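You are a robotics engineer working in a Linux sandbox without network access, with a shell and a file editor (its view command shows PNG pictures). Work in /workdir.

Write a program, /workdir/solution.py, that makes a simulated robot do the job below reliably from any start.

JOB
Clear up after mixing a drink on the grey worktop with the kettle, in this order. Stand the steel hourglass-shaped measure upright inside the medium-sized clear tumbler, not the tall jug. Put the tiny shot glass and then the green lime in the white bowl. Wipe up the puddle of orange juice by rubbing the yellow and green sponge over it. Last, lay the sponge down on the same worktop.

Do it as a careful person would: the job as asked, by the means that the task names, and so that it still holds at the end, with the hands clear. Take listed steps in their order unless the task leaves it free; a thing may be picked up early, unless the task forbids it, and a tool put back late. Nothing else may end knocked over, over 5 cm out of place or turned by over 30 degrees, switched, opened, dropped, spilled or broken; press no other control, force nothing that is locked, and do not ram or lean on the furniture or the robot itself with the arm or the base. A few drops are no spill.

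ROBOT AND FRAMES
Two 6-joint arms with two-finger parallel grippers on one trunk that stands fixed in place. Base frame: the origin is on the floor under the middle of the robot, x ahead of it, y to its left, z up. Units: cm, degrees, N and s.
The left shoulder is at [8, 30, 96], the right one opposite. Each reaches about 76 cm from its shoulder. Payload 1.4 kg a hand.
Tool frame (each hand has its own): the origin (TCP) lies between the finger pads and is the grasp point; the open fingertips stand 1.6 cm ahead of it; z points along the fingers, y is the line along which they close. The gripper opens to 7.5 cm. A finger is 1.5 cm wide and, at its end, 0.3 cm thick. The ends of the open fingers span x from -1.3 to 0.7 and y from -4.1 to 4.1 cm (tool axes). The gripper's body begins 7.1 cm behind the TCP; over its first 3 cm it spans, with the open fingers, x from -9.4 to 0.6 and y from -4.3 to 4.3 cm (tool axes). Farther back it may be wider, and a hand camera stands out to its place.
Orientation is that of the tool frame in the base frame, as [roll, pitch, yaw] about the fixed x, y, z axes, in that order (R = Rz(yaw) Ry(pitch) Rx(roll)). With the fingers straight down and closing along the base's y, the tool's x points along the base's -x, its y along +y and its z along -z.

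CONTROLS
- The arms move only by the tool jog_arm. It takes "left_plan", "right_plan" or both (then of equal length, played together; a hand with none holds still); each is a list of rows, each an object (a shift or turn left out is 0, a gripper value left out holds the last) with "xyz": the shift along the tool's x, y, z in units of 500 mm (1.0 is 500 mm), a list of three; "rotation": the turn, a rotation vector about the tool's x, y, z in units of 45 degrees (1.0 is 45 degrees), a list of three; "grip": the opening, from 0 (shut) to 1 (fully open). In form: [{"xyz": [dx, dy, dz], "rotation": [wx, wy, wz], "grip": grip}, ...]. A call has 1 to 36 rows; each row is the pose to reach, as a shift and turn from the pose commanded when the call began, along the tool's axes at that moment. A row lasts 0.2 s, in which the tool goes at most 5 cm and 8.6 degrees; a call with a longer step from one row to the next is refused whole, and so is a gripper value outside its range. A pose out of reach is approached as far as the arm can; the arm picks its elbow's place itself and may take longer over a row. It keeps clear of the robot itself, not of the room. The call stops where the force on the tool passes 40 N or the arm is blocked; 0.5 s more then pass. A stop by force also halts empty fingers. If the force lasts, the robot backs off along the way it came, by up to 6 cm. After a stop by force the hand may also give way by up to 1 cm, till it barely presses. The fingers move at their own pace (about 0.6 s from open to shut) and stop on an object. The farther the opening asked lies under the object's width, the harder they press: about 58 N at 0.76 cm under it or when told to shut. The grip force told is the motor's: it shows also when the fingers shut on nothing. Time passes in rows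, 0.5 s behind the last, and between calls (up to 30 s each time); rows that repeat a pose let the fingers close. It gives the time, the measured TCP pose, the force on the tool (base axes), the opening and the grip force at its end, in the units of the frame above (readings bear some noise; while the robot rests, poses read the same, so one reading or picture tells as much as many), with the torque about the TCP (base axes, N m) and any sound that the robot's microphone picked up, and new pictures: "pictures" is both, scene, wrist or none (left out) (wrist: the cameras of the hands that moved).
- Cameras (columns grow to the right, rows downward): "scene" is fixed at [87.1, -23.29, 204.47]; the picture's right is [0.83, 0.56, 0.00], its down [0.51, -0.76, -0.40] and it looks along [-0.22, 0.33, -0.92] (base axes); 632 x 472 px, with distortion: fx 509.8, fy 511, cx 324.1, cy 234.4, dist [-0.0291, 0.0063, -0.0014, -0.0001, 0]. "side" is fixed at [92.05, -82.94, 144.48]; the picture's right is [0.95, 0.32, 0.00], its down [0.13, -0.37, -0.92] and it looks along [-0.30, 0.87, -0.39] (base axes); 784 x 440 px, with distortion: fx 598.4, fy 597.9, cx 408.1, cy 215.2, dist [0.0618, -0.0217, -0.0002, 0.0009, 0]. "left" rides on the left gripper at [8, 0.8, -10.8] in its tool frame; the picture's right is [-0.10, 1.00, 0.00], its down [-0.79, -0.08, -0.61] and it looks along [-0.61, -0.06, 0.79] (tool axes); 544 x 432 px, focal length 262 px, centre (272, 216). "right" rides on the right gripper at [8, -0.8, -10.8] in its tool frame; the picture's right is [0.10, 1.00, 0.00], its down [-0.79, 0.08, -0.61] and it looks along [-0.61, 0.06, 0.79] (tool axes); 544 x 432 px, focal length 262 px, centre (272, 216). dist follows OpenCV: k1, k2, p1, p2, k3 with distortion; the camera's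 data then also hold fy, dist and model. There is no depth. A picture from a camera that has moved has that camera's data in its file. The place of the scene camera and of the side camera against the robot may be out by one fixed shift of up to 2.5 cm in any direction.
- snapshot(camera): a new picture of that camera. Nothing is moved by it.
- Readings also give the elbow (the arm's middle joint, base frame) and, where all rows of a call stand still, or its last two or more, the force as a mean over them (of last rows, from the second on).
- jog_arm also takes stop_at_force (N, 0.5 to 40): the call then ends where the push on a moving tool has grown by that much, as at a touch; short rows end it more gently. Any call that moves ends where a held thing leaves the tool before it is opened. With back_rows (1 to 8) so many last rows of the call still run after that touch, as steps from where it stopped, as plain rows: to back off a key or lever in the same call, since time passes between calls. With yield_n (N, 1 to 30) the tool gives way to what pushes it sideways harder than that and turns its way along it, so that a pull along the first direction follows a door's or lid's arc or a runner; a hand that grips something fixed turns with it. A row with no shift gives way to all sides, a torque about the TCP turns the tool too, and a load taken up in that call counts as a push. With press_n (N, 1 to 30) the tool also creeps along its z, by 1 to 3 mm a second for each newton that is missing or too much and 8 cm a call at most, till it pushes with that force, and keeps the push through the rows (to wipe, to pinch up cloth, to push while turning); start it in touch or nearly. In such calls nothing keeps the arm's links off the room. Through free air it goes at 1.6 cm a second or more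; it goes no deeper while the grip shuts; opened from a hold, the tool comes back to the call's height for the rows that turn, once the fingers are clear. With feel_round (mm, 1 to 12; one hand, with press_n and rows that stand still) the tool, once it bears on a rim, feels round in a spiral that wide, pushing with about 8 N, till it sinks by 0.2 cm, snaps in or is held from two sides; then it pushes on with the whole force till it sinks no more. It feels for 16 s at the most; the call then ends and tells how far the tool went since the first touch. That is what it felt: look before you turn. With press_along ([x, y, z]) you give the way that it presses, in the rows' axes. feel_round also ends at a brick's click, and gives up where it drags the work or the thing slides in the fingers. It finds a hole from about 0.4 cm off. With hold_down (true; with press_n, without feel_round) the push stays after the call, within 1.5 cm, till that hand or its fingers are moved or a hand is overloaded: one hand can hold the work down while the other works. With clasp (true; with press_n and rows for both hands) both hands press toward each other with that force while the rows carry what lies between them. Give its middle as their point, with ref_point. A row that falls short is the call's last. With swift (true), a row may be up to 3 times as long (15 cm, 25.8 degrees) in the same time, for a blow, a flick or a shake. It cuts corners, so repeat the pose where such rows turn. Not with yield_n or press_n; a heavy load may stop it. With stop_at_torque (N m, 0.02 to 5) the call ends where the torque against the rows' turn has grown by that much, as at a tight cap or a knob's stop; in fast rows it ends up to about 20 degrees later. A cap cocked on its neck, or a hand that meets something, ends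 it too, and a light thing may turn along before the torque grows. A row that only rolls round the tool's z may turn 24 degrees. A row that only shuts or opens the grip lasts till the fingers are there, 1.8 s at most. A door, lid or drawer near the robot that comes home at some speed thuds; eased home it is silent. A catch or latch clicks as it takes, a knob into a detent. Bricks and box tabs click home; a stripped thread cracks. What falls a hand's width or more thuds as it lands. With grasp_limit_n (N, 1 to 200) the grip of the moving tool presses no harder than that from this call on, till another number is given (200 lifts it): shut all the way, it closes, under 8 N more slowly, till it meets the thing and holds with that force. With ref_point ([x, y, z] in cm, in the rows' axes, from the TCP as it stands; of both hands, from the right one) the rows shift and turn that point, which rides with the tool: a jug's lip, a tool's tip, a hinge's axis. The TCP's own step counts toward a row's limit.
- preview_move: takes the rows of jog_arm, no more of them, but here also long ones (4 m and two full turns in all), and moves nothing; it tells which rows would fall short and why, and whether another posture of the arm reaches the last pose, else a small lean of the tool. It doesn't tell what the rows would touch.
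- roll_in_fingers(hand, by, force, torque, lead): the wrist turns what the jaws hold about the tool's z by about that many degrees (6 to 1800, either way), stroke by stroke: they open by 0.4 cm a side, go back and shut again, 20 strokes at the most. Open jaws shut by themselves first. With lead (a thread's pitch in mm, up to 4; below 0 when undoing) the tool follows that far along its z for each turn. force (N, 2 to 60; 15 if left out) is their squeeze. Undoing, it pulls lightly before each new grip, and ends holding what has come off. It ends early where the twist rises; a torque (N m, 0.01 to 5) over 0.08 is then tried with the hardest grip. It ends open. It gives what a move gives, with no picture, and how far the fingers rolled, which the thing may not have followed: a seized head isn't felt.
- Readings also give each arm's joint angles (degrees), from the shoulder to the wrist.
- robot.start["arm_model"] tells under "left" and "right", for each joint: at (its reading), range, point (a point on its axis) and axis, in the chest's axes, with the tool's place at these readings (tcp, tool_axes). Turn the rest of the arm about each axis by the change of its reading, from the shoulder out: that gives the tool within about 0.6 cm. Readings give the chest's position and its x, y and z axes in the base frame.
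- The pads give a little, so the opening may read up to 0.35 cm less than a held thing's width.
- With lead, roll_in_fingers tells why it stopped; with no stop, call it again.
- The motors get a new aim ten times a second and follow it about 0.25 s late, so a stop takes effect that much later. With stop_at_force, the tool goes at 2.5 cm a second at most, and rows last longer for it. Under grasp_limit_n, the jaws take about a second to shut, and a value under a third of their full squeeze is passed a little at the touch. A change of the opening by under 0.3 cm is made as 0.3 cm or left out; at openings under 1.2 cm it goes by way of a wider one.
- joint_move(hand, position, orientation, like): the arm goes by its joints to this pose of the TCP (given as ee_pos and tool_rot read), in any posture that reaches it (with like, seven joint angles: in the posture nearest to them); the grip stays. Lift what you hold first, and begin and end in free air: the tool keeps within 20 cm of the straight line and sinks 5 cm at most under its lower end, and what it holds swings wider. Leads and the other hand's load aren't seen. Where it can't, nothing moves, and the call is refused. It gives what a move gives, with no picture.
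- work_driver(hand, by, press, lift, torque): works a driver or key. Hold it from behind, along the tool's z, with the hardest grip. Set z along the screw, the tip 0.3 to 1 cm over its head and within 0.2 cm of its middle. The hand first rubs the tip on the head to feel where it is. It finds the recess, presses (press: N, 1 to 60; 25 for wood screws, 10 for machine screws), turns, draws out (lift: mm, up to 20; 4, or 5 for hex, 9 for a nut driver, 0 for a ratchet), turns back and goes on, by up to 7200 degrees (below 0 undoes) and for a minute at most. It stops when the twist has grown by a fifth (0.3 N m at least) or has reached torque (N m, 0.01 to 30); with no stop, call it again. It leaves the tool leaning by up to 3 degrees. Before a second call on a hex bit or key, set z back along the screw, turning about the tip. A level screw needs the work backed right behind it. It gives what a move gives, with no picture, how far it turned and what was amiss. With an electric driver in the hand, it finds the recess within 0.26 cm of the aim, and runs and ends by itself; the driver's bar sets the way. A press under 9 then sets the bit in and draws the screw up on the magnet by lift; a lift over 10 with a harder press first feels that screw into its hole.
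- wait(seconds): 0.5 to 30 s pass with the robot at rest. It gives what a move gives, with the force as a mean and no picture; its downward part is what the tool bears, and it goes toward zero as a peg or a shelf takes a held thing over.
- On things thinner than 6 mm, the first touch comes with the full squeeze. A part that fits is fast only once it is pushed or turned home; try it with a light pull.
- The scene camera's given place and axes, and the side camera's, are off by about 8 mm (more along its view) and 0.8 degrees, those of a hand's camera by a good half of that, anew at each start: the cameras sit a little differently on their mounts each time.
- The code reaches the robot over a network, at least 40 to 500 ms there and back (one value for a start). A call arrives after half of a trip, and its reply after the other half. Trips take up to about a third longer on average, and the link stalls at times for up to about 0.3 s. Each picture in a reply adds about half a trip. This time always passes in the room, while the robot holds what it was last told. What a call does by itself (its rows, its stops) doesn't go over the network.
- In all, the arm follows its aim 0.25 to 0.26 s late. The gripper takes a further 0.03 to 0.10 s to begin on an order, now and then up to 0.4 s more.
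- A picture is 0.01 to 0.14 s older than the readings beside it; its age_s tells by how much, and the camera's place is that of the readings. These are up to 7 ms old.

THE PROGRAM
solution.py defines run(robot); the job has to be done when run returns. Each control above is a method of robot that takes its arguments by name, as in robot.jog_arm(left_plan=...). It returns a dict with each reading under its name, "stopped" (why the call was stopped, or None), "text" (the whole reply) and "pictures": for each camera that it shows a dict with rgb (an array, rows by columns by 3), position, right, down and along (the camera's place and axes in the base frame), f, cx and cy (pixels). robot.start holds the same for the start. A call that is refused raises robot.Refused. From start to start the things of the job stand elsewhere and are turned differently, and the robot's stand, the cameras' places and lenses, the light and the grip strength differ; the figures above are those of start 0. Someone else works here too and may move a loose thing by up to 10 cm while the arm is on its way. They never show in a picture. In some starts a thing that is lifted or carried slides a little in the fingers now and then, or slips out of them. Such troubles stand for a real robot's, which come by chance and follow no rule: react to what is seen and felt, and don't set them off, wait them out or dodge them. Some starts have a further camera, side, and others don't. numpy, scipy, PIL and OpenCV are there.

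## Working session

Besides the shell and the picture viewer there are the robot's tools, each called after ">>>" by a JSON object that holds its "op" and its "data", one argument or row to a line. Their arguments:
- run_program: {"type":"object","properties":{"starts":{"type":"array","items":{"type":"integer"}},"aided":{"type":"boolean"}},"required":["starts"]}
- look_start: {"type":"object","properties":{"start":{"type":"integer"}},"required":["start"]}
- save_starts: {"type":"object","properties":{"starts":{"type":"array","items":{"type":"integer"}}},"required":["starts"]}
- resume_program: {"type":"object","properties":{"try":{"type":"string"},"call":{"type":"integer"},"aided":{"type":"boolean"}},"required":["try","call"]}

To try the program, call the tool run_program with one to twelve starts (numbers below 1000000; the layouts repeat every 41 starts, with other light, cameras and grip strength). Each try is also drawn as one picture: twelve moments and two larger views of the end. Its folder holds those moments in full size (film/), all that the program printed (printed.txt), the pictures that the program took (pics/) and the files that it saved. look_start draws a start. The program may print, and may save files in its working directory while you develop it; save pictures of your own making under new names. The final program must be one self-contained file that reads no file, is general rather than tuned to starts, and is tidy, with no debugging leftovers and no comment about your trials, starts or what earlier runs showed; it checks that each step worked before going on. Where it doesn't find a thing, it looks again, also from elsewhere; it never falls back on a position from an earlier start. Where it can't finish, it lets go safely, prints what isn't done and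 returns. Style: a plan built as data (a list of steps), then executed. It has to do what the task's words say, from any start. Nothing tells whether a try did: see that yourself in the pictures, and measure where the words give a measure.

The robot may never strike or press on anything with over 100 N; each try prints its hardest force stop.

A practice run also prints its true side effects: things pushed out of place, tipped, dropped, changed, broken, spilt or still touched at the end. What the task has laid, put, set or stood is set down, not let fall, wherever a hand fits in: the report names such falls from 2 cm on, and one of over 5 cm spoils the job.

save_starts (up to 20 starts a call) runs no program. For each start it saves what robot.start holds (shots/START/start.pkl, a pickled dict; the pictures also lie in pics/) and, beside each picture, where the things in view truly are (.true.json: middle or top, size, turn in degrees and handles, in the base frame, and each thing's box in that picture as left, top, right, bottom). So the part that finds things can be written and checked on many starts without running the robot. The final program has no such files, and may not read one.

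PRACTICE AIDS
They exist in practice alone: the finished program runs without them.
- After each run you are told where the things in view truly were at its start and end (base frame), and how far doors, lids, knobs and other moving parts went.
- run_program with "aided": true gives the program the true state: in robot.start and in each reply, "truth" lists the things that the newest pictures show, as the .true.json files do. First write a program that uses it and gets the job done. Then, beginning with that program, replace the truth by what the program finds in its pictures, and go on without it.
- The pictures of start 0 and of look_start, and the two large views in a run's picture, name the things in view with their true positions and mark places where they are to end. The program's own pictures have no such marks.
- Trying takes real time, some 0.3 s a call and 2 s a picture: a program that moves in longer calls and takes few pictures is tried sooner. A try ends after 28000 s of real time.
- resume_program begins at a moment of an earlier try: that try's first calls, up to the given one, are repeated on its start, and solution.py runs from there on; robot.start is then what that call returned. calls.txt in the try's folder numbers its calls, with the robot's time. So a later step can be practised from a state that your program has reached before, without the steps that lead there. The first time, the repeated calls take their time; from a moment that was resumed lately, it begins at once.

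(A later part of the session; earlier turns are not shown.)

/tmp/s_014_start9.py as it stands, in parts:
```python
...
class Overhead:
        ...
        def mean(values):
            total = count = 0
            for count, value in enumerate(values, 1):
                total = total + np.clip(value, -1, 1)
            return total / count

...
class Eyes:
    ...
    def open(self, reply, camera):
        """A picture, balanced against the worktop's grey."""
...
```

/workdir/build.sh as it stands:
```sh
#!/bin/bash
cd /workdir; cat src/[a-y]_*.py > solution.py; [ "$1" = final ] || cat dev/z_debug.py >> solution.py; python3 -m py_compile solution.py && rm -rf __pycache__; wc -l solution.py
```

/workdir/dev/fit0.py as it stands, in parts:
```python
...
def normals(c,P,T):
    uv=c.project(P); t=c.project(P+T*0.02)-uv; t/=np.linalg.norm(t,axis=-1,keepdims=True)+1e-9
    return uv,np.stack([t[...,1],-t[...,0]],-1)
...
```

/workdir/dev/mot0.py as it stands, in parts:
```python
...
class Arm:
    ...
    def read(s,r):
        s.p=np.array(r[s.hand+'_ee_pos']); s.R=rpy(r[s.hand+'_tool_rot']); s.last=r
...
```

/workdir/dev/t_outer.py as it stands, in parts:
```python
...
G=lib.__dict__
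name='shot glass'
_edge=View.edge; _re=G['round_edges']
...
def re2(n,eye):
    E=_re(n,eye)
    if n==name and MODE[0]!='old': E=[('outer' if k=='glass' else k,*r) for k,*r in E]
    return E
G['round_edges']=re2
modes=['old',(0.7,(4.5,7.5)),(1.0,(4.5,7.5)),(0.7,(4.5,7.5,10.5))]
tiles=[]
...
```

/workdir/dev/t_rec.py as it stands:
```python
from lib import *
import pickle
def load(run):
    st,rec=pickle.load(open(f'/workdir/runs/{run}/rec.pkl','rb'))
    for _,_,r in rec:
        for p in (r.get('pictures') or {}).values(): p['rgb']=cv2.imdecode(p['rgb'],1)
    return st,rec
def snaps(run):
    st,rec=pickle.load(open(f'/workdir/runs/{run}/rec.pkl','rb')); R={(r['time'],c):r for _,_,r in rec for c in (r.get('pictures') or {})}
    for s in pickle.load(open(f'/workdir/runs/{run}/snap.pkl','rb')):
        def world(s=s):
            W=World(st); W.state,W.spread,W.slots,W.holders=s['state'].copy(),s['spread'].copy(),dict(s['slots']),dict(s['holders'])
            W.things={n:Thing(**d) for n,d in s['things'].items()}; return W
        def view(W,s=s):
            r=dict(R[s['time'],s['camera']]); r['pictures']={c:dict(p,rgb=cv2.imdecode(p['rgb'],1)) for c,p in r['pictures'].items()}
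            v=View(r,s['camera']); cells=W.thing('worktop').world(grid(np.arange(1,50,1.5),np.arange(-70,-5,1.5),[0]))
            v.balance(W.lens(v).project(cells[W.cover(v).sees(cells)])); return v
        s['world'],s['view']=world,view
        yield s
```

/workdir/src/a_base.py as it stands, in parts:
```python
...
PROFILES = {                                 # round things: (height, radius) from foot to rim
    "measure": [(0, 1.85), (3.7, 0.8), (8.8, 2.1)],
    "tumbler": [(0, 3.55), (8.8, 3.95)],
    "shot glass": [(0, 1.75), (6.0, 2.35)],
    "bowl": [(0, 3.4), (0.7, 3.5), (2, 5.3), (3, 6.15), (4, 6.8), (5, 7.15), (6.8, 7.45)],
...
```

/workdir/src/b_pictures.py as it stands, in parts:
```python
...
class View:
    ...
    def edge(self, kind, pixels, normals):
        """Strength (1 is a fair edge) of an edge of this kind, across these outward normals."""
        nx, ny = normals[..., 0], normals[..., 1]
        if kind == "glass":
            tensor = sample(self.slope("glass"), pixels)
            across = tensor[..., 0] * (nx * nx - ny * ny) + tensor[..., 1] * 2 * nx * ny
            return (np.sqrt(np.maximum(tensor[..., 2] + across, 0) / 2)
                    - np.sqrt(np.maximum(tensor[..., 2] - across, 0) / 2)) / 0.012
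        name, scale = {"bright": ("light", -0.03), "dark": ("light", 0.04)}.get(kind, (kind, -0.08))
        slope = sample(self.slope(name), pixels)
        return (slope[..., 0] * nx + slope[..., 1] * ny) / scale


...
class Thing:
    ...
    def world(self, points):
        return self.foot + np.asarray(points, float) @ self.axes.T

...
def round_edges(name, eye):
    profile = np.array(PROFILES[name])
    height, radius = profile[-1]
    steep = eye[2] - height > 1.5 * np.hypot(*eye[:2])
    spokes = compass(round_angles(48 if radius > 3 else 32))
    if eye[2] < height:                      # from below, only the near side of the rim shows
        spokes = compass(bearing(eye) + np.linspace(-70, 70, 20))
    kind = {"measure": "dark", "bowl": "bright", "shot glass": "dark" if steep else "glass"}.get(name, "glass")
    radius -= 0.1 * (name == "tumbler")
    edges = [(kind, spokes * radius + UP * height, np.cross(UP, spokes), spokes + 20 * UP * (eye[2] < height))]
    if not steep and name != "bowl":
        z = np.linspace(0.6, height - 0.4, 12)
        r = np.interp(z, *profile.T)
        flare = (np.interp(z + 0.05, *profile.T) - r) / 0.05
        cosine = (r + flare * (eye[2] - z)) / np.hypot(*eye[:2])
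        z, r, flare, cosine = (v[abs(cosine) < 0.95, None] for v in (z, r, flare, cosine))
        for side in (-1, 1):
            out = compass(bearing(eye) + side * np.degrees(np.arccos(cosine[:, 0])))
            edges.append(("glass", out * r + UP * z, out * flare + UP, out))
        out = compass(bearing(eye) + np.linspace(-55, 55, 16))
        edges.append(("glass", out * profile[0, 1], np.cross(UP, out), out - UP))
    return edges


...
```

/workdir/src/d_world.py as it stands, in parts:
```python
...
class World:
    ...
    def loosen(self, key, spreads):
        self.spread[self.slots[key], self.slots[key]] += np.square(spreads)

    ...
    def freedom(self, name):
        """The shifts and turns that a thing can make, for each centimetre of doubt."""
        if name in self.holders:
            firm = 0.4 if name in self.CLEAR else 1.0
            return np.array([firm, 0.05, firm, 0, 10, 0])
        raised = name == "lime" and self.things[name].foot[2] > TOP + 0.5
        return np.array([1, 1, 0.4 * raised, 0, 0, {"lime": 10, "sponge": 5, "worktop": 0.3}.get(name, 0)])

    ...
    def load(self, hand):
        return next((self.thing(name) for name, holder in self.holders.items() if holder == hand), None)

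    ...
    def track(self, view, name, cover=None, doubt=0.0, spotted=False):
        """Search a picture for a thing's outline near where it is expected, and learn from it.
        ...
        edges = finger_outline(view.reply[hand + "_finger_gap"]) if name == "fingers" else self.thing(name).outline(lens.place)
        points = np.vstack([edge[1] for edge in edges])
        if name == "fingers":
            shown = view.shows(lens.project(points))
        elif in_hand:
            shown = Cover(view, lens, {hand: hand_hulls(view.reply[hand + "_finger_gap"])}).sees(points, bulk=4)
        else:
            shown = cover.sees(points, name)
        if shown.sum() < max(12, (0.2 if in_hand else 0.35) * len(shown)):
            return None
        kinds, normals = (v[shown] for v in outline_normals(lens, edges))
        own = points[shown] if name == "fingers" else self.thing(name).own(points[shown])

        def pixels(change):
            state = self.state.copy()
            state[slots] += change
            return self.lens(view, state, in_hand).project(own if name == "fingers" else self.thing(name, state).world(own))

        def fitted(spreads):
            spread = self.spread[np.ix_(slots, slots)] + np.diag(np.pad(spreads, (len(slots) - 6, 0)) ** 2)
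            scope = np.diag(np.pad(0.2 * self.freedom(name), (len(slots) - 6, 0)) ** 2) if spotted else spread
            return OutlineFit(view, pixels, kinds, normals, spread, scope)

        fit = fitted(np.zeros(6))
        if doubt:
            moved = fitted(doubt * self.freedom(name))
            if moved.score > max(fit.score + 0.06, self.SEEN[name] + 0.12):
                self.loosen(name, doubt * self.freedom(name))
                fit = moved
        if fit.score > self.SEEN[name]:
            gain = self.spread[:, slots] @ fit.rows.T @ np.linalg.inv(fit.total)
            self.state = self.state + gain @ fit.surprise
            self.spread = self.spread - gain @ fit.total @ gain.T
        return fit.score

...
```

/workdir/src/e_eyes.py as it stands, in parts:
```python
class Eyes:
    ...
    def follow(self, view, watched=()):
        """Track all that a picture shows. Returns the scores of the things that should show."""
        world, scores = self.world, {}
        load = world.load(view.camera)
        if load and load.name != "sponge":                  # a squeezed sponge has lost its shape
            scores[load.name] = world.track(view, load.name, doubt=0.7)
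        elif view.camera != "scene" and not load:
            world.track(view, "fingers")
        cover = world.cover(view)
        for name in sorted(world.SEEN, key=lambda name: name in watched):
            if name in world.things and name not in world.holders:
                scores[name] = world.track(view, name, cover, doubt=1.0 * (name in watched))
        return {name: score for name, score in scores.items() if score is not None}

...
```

View /workdir/v/m.png

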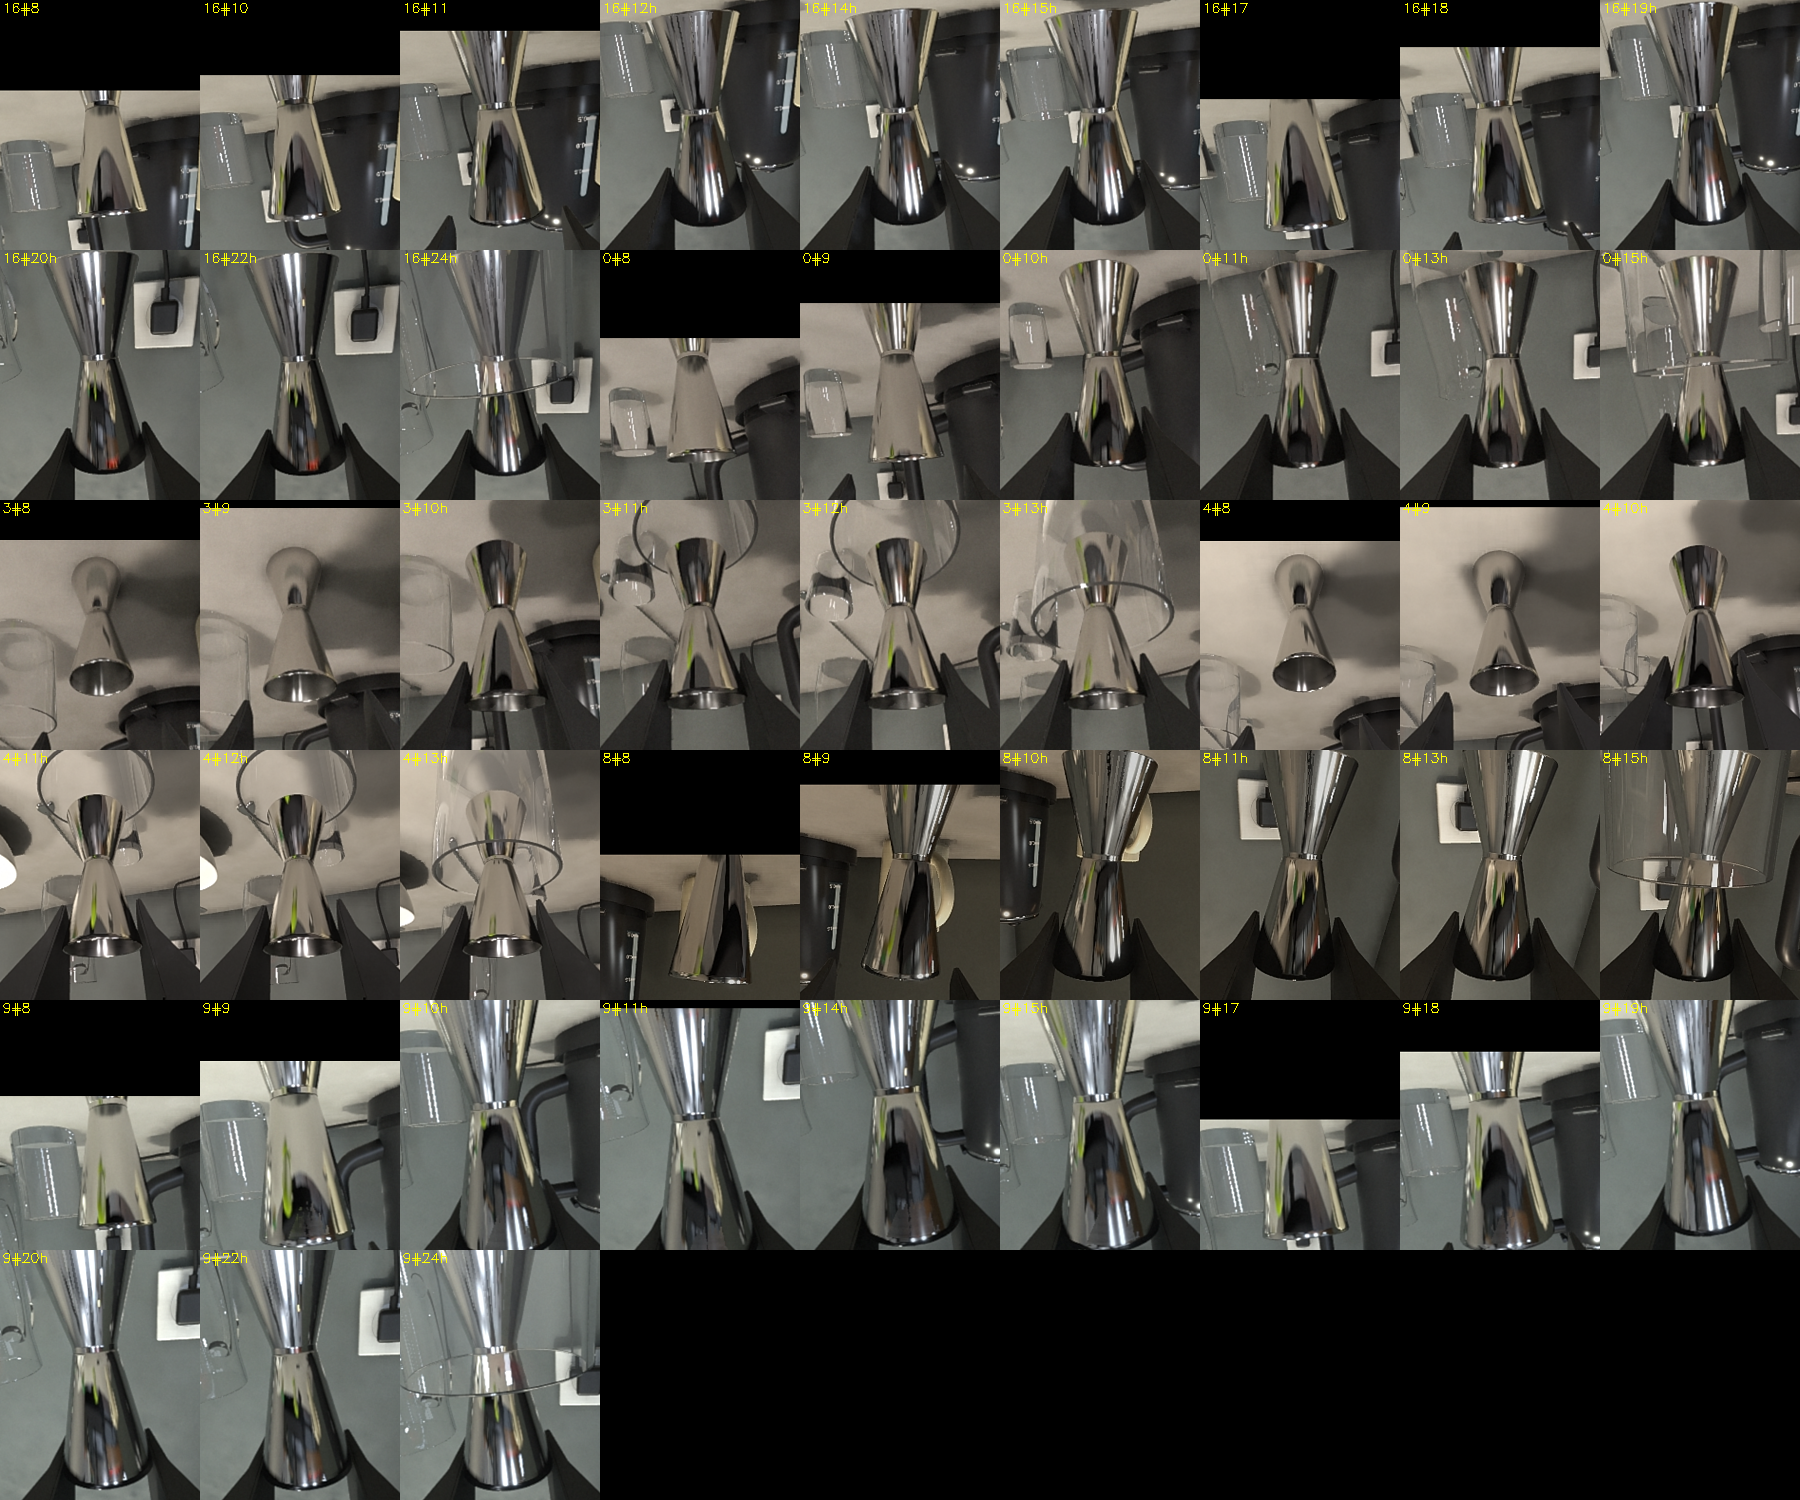

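```bash
cd /workdir && cat > /tmp/p.py <<'EOF'
s=open('dev/t_outer.py').read()
s=s.replace("name='shot glass'","name='measure'")
s=s.replace("E=[('outer' if k=='glass' else k,*r) for k,*r in E]","E=[('outer' if k=='glass' or (eye[2]-8.8<0.25*np.hypot(*eye[:2])) else k,*r) for k,*r in E]")
s=s.replace("modes=['old',(0.7,(4.5,7.5)),(1.0,(4.5,7.5)),(0.7,(4.5,7.5,10.5))]","modes=['old',(0.0,(4.5,)),(0.7,(4.5,7.5)),(0.6,(3.5,6.5))]")
open('dev/t_outer2.py','w').write(s)
EOF
python3 /tmp/p.py; export MALLOC_TRIM_THRESHOLD_=2000000000 MALLOC_MMAP_THRESHOLD_=2000000000; python3 dev/t_outer2.py 014_start16 014_start0 014_start3 014_start4 014_start8 014_start9 014_start6 014_start34
```

```text
16#8     50/ 54 [ 3.2  0.6    ] |  74/ 72 [-0.2  0.0    ] |  65/ 66 [-0.5  0.2    ] |  67/ 66 [-0.9  0.2    ]
16#10    61/ 62 [ 0.6 -0.4    ] |  65/ 70 [-0.1 -0.3    ] |  61/ 58 [-0.6 -0.1    ] |  58/ 58 [-0.7 -0.1    ]
16#11    88/ 87 [-0.4 -0.1    ] |  73/ 74 [-0.4 -0.2    ] |  68/ 68 [-0.3 -0.2    ] |  66/ 67 [-0.3 -0.2    ]
16#12 h  82/ 82 [-0.1  0.1  -1] |  53/ 50 [-0.1  0.5  -1] |  61/ 60 [-0.1 -0.0  -2] |  62/ 63 [-0.1 -0.1  -1]
16#14 h  85/ 85 [ 0.0 -0.1   1] |  71/ 53 [ 0.0  0.4   1] |  62/ 64 [ 0.1 -0.5   2] |  59/ 65 [ 0.0 -0.2  -0]
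16#15 h  83/ 83 [ 0.4 -0.9   4] |  69/ 57 [ 0.3 -0.1   1] |  50/ 59 [ 0.4 -0.7   1] |  51/ 61 [ 0.5 -0.9   3]
16#17    57/ 58 [ 1.6  0.1    ] |  69/ 68 [-1.1 -0.3    ] |  53/ 60 [-1.8 -0.2    ] |  59/ 59 [-1.9 -0.2    ]
16#18    63/ 66 [ 0.9 -0.4    ] |  75/ 75 [ 0.0 -0.2    ] |  63/ 62 [ 0.1 -0.2    ] |  64/ 63 [-0.1 -0.2    ]
16#19 h  82/ 82 [-0.1  0.4  -1] |  71/ 60 [ 0.0  0.0   4] |  64/ 64 [-0.1  0.2  -2] |  65/ 65 [-0.0  0.0  -1]
16#20 h  74/ 84 [ 0.1 -0.1   1] |  62/ 74 [ 0.1 -0.5   2] |  48/ 67 [ 0.1 -0.5   2] |  36/ 68 [ 0.2 -0.5   3]
16#22 h  87/ 87 [-0.0  0.0  -0] |  73/ 74 [ 0.0 -0.3   1] |  64/ 66 [ 0.0 -0.3   1] |  61/ 68 [ 0.1 -0.4   2]
16#24 h  43/ 68 [ 0.1 -0.2   1] |  35/ 61 [ 0.1 -0.4   1] |  17/ 53 [ 0.1 -0.5   2] |  17/ 56 [ 0.2 -0.6   2]
 0#8     36/ 40 [-0.1 -0.3    ] |  66/ 66 [-0.1 -0.4    ] |  57/ 56 [-0.1 -0.4    ] |  49/ 52 [-0.2 -0.4    ]
 0#9     53/ 50 [ 0.5 -0.2    ] |  71/ 70 [-0.1 -0.1    ] |  63/ 62 [-0.2 -0.1    ] |  60/ 60 [-0.5 -0.1    ]
 0#10 h  58/ 61 [ 0.1 -0.0   5] |  48/ 49 [ 0.1 -0.1   4] |  35/ 34 [ 0.1 -0.2   4] |  40/ 43 [ 0.1 -0.2   5]
 0#11 h  56/ 59 [ 0.1 -0.3   8] |  56/ 61 [-0.0 -0.1   2] |  39/ 45 [-0.1  0.1  -1] |  40/ 47 [-0.1  0.1  -0]
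 0#13 h  58/ 59 [-0.1  0.1   0] |  59/ 64 [ 0.0 -0.1   1] |  42/ 47 [-0.1 -0.0  -0] |  47/ 52 [ 0.0 -0.1   2]
 0#15 h  14/ 56 [ 0.4 -0.5   8] |  22/ 42 [ 0.2 -0.1   1] |   7/ 35 [ 0.2 -0.2   1] |   9/ 24 [ 0.0  0.0   0]
 3#8     79/ 79 [ 0.3 -0.2    ] |  73/ 73 [ 0.3 -0.2    ] |  72/ 72 [ 0.3 -0.2    ] |  70/ 70 [ 0.2 -0.2    ]
 3#9     63/ 63 [ 0.1 -0.3    ] |  58/ 58 [ 0.1 -0.2    ] |  56/ 56 [ 0.1 -0.3    ] |  54/ 54 [ 0.1 -0.2    ]
 3#10 h  61/ 51 [-0.3  1.7   4] |  70/ 71 [ 0.1  0.9  11] |  60/ 60 [-0.1 -0.1  -1] |  60/ 60 [-0.0 -0.1   0]
 3#11 h  55/ 65 [-0.1 -0.1  -6] |  51/ 63 [-0.0 -0.2  -3] |  30/ 57 [-0.1 -0.1  -5] |  30/ 53 [ 0.3 -0.8   6]
 3#12 h  60/ 69 [ 0.1 -0.1   3] |  53/ 65 [ 0.2 -0.2   3] |  45/ 57 [ 0.2 -0.1   4] |  41/ 59 [ 0.2 -0.2   4]
 3#13 h  28/ 51 [ 0.3 -0.4   1] |  32/ 54 [ 0.3 -0.4   1] |  15/ 51 [ 0.3 -0.4  -3] |  14/ 51 [ 0.3 -0.4  -3]
 4#8     81/ 81 [-0.0  0.0    ] |  76/ 76 [-0.0  0.0    ] |  68/ 68 [-0.1  0.1    ] |  68/ 67 [-0.2  0.1    ]
 4#9     82/ 82 [-0.0  0.0    ] |  76/ 76 [-0.0  0.0    ] |  69/ 70 [-0.0  0.0    ] |  69/ 69 [-0.2  0.0    ]
 4#10 h  63/ 69 [-0.0  0.6   9] |  71/ 70 [-0.0 -0.3  -0] |  66/ 63 [-0.0 -0.3  -1] |  62/ 63 [-0.0 -0.3  -1]
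 4#11 h  66/ 65 [ 0.1  0.1   3] |  41/ 71 [-0.0 -0.9  -9] |  24/ 58 [-0.0 -0.9 -10] |  30/ 60 [ 0.0 -0.9  -9]
 4#12 h  66/ 66 [ 0.0  0.0   1] |  40/ 67 [-0.1 -0.8 -10] |  28/ 53 [-0.1 -0.8 -10] |  28/ 49 [ 0.3 -1.6   2]
 4#13 h  29/ 63 [ 0.5 -0.1   9] |  15/ 61 [ 0.3  0.3   4] | -14/ 47 [ 0.3  0.4   2] | -10/ 48 [ 0.3  0.3   2]
 8#8     65/ 54 [ 0.9  3.2    ] |  72/ 72 [-1.2  0.2    ] |  59/ 67 [-1.5 -0.3    ] |  60/ 62 [-1.7 -0.6    ]
 8#9     64/ 64 [-0.6  0.1    ] |  75/ 62 [-0.5  0.1    ] |  64/ 66 [-0.8 -0.2    ] |  64/ 64 [-0.6 -0.2    ]
 8#10 h  85/ 84 [-0.1  0.1  -0] |  71/ 71 [-0.1  0.0  -0] |  66/ 66 [-0.0 -0.1   1] |  66/ 66 [-0.0 -0.1   1]
 8#11 h  77/ 86 [ 0.0 -0.0   1] |  64/ 73 [ 0.0 -0.1  -0] |  47/ 64 [ 0.0 -0.2   0] |  48/ 65 [ 0.0 -0.1  -1]
 8#13 h  82/ 77 [-0.0 -0.0   0] |  72/ 63 [ 0.0  0.3  -1] |  57/ 65 [ 0.0 -0.1  -1] |  56/ 66 [-0.1  0.1  -3]
 8#15 h  31/ 77 [ 0.2 -0.5   4] |  27/ 67 [ 0.2 -0.2   2] |   7/ 62 [ 0.2 -0.5   2] |  11/ 60 [ 0.1 -0.5   2]
 9#8     41/ 53 [ 2.1  0.7    ] |  53/ 55 [ 2.8 -0.2    ] |  32/ 51 [-1.0  0.3    ] |  33/ 38 [-1.2  0.3    ]
 9#9     57/ 40 [-2.6 -0.1    ] |  45/ 63 [-1.4 -0.4    ] |  46/ 46 [-1.5 -0.4    ] |  26/ 45 [-1.2 -0.5    ]
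 9#10 h  51/ 51 [ 0.4 -3.1  11] |  56/ 67 [ 0.5 -2.4   7] |  42/ 52 [ 0.5 -2.5   5] |  51/ 56 [ 0.5 -2.7   7]
 9#11 h  50/ 73 [-0.1 -3.0  10] |  21/ 74 [-0.3 -2.0   1] |   5/ 23 [ 0.0  0.0   0] |  11/ 26 [ 0.0  0.0   0]
 9#14 h  77/ 84 [ 0.0  1.0 -11] |  68/ 73 [-0.6  1.6 -12] |  51/ 62 [ 0.4  0.0  -4] |  54/ 53 [ 0.0  0.2  -2]
 9#15 h  75/ 81 [ 0.5 -0.8   4] |  63/ 74 [-0.4  0.3  -2] |  47/ 63 [ 0.4 -0.8   5] |  50/ 57 [-0.2  0.1  -1]
 9#17    37/ 53 [ 1.8 -0.1    ] |  60/ 70 [ 0.7  0.1    ] |  59/ 64 [-1.1 -0.2    ] |  61/ 67 [-1.4 -0.1    ]
 9#18    51/ 70 [-1.7 -0.1    ] |  64/ 63 [-1.7 -0.1    ] |  19/ 25 [ 0.0  0.0    ] |  20/ 24 [ 0.0  0.0    ]
 9#19 h  67/ 73 [ 0.2  0.2  -5] |  64/ 70 [ 0.7 -0.4  -0] |  49/ 53 [ 1.0 -1.5   3] |  45/ 54 [ 0.5 -0.3  -4]
 9#20 h  82/ 86 [ 0.6 -0.4  -2] |  69/ 73 [ 0.1  0.1  -4] |  49/ 68 [ 0.8 -1.6   7] |  60/ 63 [ 0.3 -0.3  -2]
 9#22 h  79/ 85 [ 0.4 -0.3  -1] |  66/ 72 [ 0.4 -0.3  -1] |  49/ 68 [ 0.8 -1.6   8] |  53/ 65 [ 0.6 -0.7   1]
 9#24 h  81/ 84 [ 0.5 -0.5  -0] |  70/ 71 [ 0.2 -0.1  -2] |  58/ 63 [ 0.7 -1.4   6] |  58/ 62 [ 0.5 -0.6   0]
 6#8     77/ 77 [-0.1  0.1    ] |  73/ 73 [-0.1  0.0    ] |  71/ 71 [-0.1  0.1    ] |  69/ 68 [-0.2  0.1    ]
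 6#9     72/ 73 [ 0.2  0.1    ] |  68/ 68 [ 0.2  0.1    ] |  65/ 65 [ 0.1  0.1    ] |  65/ 65 [ 0.2  0.1    ]
 6#10 h  66/ 68 [-0.1 -0.1   1] |  67/ 69 [-0.1  0.3   1] |  64/ 64 [-0.2 -0.0  -4] |  64/ 65 [-0.2 -0.1  -5]
 6#11 h  62/ 62 [ 0.0 -0.0  -0] |  60/ 49 [ 0.0  0.5  -1] |  47/ 49 [ 0.0 -0.1  -1] |  48/ 48 [ 0.0 -0.1  -2]
 6#14 h  61/ 64 [ 0.1 -0.0   1] |  59/ 65 [ 0.1  0.0   1] |  44/ 53 [-0.0  0.1  -5] |  46/ 49 [-0.1  0.1  -6]
 6#17 h  52/ 64 [-0.1  0.2  -8] |  52/ 63 [ 0.1 -0.1  -2] |  33/ 51 [ 0.0 -0.0  -5] |  35/ 50 [ 0.1 -0.1  -5]
 6#20 h  64/ 68 [ 0.1 -0.1   4] |  45/ 70 [ 0.3 -0.8  10] |  35/ 56 [ 0.2 -0.5   6] |  36/ 56 [ 0.2 -0.5   6]
 6#23 h  67/ 68 [ 0.1 -0.1   1] |  46/ 73 [ 0.3 -0.6  10] |  36/ 59 [ 0.2 -0.3   5] |  35/ 54 [ 0.2 -0.4   6]
 6#26 h  63/ 71 [ 0.2 -0.4   8] |  41/ 68 [ 0.3 -0.6  10] |  33/ 55 [ 0.2 -0.3   5] |  31/ 59 [ 0.3 -0.8  11]
 6#28 h  65/ 68 [-0.1  0.3  -5] |  62/ 71 [ 0.2  0.3   7] |  52/ 60 [-0.0  0.1  -3] |  49/ 57 [ 0.0 -0.1  -2]
 6#29 h  66/ 75 [-0.1  0.3  -5] |  67/ 69 [ 0.1 -0.1  -2] |  52/ 53 [-0.0 -0.0  -2] |  52/ 58 [ 0.0 -0.0  -2]
34#8     51/ 58 [ 1.6  0.1    ] |  73/ 70 [-0.3  0.1    ] |  55/ 56 [-0.5  0.2    ] |  59/ 46 [-0.8  0.3    ]
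34#9     65/ 56 [ 0.8  0.2    ] |  70/ 74 [-0.4  0.3    ] |  60/ 61 [-0.6  0.3    ] |  59/ 57 [-0.8  0.4    ]
34#10 h  82/ 83 [-0.3 -0.1  -0] |  56/ 68 [-0.3  0.1   1] |  60/ 60 [-0.4 -0.1  -3] |  61/ 64 [-0.3 -0.2  -2]
34#11 h  83/ 84 [ 0.0 -0.0   1] |  69/ 72 [ 0.1 -0.2   1] |  61/ 66 [ 0.1 -0.2   1] |  57/ 67 [ 0.1 -0.4   2]
34#13 h  84/ 81 [-0.1  0.1  -0] |  71/ 67 [-0.0 -0.1   0] |  61/ 62 [-0.0 -0.1   1] |  58/ 65 [ 0.0 -0.2   1]
34#15 h  28/ 80 [ 0.2 -0.4   3] |  22/ 70 [ 0.3 -0.3   3] |   8/ 59 [ 0.2 -0.5   2] |   6/ 60 [ 0.3 -0.6   3]
```

```bash
cd /workdir && cp -r src /tmp/src_014 && cat > /tmp/p.py <<'EOF'
import re
def sub(f,a,b):
    s=open(f).read(); assert s.count(a)==1,(f,a,s.count(a)); open(f,'w').write(s.replace(a,b))
sub('src/a_base.py','[(0, 1.85), (3.7, 0.8), (8.8, 2.1)]','[(0, 1.9), (3.7, 0.82), (8.8, 2.15)]')
sub('src/a_base.py','[(0, 1.75), (6.0, 2.35)]','[(0, 1.8), (6.0, 2.38)]')
sub('src/b_pictures.py','''        nx, ny = normals[..., 0], normals[..., 1]
        if kind == "glass":''','''        nx, ny = normals[..., 0], normals[..., 1]
        if kind == "outer":                  # the outermost among the edges in glass or bright steel
            here, *beyond = (np.tanh(self.edge("glass", pixels + step * normals, normals) / 2) for step in (0, 4, 7))
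            return 3 * (here - 0.65 * np.maximum(np.max(beyond, 0), 0))
        if kind == "glass":''')
sub('src/b_pictures.py','''    steep = eye[2] - height > 1.5 * np.hypot(*eye[:2])
''','''    slope = (eye[2] - height) / np.hypot(*eye[:2])
''')
sub('src/b_pictures.py','''    kind = {"measure": "dark", "bowl": "bright", "shot glass": "dark" if steep else "glass"}.get(name, "glass")
''','''    side_kind = "glass" if name == "tumbler" else "outer"
    dark = slope > {"measure": 0.25, "shot glass": 1.5}.get(name, np.inf)
    kind = "bright" if name == "bowl" else "dark" if dark else side_kind
''')
sub('src/b_pictures.py','if not steep and name != "bowl":','if slope < 1.5 and name != "bowl":')
sub('src/b_pictures.py','edges.append(("glass", out * r','edges.append((side_kind, out * r')
sub('src/b_pictures.py','edges.append(("glass", out * profile','edges.append((side_kind, out * profile')
sub('src/d_world.py','''            firm = 0.4 if name in self.CLEAR else 1.0
            return np.array([firm, 0.05, firm, 0, 10, 0])''','''            return np.array([1, 0.05, 1, 0, 10, 0])''')
sub('src/d_world.py','if shown.sum() < max(12, (0.2 if in_hand else 0.35) * len(shown)):','if shown.sum() < max(12, (0.35 if hand == "scene" else 0.22) * len(shown)):')
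sub('src/d_world.py','''        if doubt:
            moved = fitted(doubt * self.freedom(name))
            if moved.score > max(fit.score + 0.06, self.SEEN[name] + 0.12):''','''        if doubt and (in_hand or shown.mean() > 0.35):
            moved = fitted(doubt * self.freedom(name))
            if moved.score > max(fit.score + (0.06 if hand == "scene" else 0.2), self.SEEN[name] + 0.12):''')
sub('src/e_eyes.py','''            scores[load.name] = world.track(view, load.name, doubt=0.7)
''','''            world.loosen(load.name, 0.1 * world.freedom(load.name))
            for doubt in (0.7, 1.6):
                scores[load.name] = world.track(view, load.name, doubt=doubt)
                if (scores[load.name] or 0) > world.SEEN[load.name]:
                    break
''')
EOF
python3 /tmp/p.py && ./build.sh && export MALLOC_TRIM_THRESHOLD_=2000000000 MALLOC_MMAP_THRESHOLD_=2000000000; for s in 3 4; do (RP=/tmp/rp$s python3 dev/replay.py runs/014_start$s > /dev/null &) ; done; sleep 100; for s in 3 4; do grep -E "^  #|TROUBLE" /tmp/rp$s/log.txt | cut -c1-150 | sed -n 7,26p; done
```

```text
1823 solution.py
  #7 scene pud74 wor80 lim77 spo75 bow82 mea84 tum91 sho78 
  #8 left bow88 wor73 tum70 sho20 mea70  J[-3.4 -1.0 -1.7 -0.6 0.7 -0.1]
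  #9 left bow90 wor74 tum70 sho32 mea53  J[-3.7 -1.1 -1.8 -0.6 0.7 -0.1] wor>[35.9 55.7 91.0]
  #10 left mea62 bow87 wor73 tum70 sho22  J[-3.7 -1.2 -1.8 -0.6 0.7 -0.1] held [4.3 -0.0 6.4][-33.2 0.3 -46.7]
  #11 left mea54 pud66 bow84 wor69 sho39 tum89  J[-3.5 -1.2 -2.0 -0.6 0.8 -0.1] held [4.3 -0.0 6.4][-33.1 0.3 -46.8]
  #12 left mea59 pud62 bow78 sho40 tum81  J[-3.6 -1.3 -2.1 -0.5 0.7 -0.0] held [4.3 -0.0 6.4][-33.0 0.3 -46.8] tum>[50.3 22.1 91.0] sho>[57.9 13.1 91.
  #13 left mea46 pud66 bow84 sho34 tum74  J[-3.6 -1.3 -2.0 -0.5 0.8 -0.0] held [4.6 -0.0 6.1][-34.2 0.3 -46.0]
  #14 left pud66 bow84 wor70 mea53 tum81 sho39  J[-3.7 -1.3 -2.0 -0.6 0.8 -0.0] mea>[51.0 22.2 92.5]
  #15 scene pud75 wor79 lim76 spo76 bow82 mea85 tum91 sho78 
  #16 left bow88 wor63 mea23 tum74 sho55  J[-3.9 -1.3 -2.0 -0.7 0.8 -0.1]
  #17 left wor42 mea47 tum63 sho55  J[-3.8 -1.3 -2.1 -0.7 0.9 -0.1] P[0.0 0.0 -0.1 0.5 -0.1 -1.1]
  #18 left sho54 bow88 mea29 tum79  J[-3.8 -1.4 -2.2 -0.7 0.9 -0.1] held [3.7 0.0 2.0][-46.4 -0.3 -33.6]
  #19 left sho44 bow80  J[-3.8 -1.4 -2.2 -0.7 0.9 -0.2] P[-0.0 0.0 -0.2 0.6 0.0 0.0] held [3.7 0.0 2.0][-46.2 -0.3 -33.9]
  #20 left sho47 bow84  J[-3.8 -1.3 -2.3 -0.8 0.9 -0.2] P[-0.2 -0.1 -0.1 0.6 -0.1 -0.0] held [3.7 -0.0 2.0][-45.4 -0.3 -35.0]
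  #21 left sho15 bow47  J[-3.9 -1.3 -2.3 -0.9 1.0 -0.2] held [3.7 -0.0 2.0][-45.4 -0.3 -35.0]
  #22 left bow81 wor70 sho-3  J[-3.8 -1.4 -2.4 -0.8 1.1 -0.3] sho>[61.1 -3.4 92.1]
  #23 scene pud74 wor80 lim77 spo76 bow82 mea86 tum91 sho82  sho>[59.5 -1.9 92.1]
  #24 right mea56 tum20 lim58  J[-2.8 -1.4 -0.9 0.0 -0.9 -0.4] P[-0.2 -0.2 0.1 0.7 -0.7 -0.2]
  #25 right mea47 tum34 lim54  J[-3.2 -1.7 -1.3 -0.0 -1.1 -0.5] P[-0.0 -0.1 0.1 0.7 -0.7 -0.0]
  #26 right lim61 mea20 tum77  J[-3.1 -1.4 -1.1 -0.2 -1.2 -0.6] P[-0.3 -0.1 -0.3 -0.8 0.3 0.2] held [2.2 0.1 3.2][-39.3 -2.0 -41.7]
  #7 scene pud74 wor84 lim76 spo76 bow82 mea59 tum92 sho78 
  #8 left pud70 lim66 bow80 wor80 tum68 sho7 mea66  J[-0.9 -1.6 -2.1 0.1 0.1 -0.1]
  #9 left pud70 lim65 bow84 tum67 mea68  J[-0.9 -1.6 -2.0 0.1 0.1 -0.1]
  #10 left mea64 pud69 lim66 bow80 tum73 sho21  J[-0.9 -1.7 -2.0 0.2 0.1 -0.1] held [4.2 0.0 6.1][-32.5 -0.1 -47.2]
  #11 left mea60 bow77 wor82 sho48 tum91  J[-0.7 -1.6 -2.0 0.1 0.1 -0.0] held [4.2 0.0 6.1][-31.4 -0.1 -48.0]
  #12 left mea53 bow80 wor82 sho47 tum91  J[-0.7 -1.5 -1.9 0.1 0.1 0.0] held [4.1 0.0 6.3][-30.7 -0.1 -48.4]
  #13 left mea51 pud67 bow80 sho24 tum83  J[-0.6 -1.5 -1.9 0.1 0.1 -0.0] held [4.3 0.0 6.1][-31.6 -0.1 -47.8]
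  #14 left bow79 wor76 mea58 tum88 sho34  J[-0.6 -1.5 -2.0 -0.1 0.1 -0.0] mea>[51.6 15.9 92.5]
  #15 scene pud62 wor85 lim75 spo76 bow82 mea74 tum92 sho78 
  #16 left bow78 wor74 sho52  J[-0.9 -1.7 -2.1 -0.3 0.2 -0.1]
  #17 left bow51 wor41 sho58  J[-0.9 -1.7 -2.2 -0.4 0.2 -0.1]
  #18 left sho58 bow74 wor79  J[-0.9 -1.7 -2.2 -0.4 0.2 -0.1] held [3.5 -0.0 2.3][-46.8 0.2 -33.1]
  #19 left sho36 bow79  J[-0.9 -1.7 -2.1 -0.4 0.3 -0.1] held [3.5 -0.0 2.2][-46.7 0.2 -33.1]
  #20 left sho44 bow79  J[-0.9 -1.7 -2.2 -0.4 0.2 -0.1] P[-0.0 -0.2 -0.0 0.5 0.1 0.0] held [3.5 -0.0 2.2][-46.7 0.2 -33.1]
  #21 left sho49 bow57  J[-0.9 -1.6 -2.3 -0.4 0.2 -0.1] held [1.5 -0.1 -0.2][-50.8 0.2 -26.5]
  #22 left bow75 sho44  J[-0.9 -1.6 -2.3 -0.5 0.1 -0.1] sho>[59.5 -3.5 92.1]
  #23 scene pud62 wor85 lim76 spo75 bow82 mea74 tum92 sho84  sho>[60.1 -3.7 92.1]
  #24 right pud43 mea46 tum21 lim16  J[-0.5 1.9 -1.3 -0.6 -0.1 -0.1]
  #25 scene pud65 lim71 spo76 bow82 wor85 mea74 tum92 sho84 
  #26 right pud39 mea59 tum27 lim57  J[-1.7 2.0 -1.7 -0.8 -0.5 -0.3] P[-0.2 -0.1 -0.1 0.1 -0.8 0.1]
```

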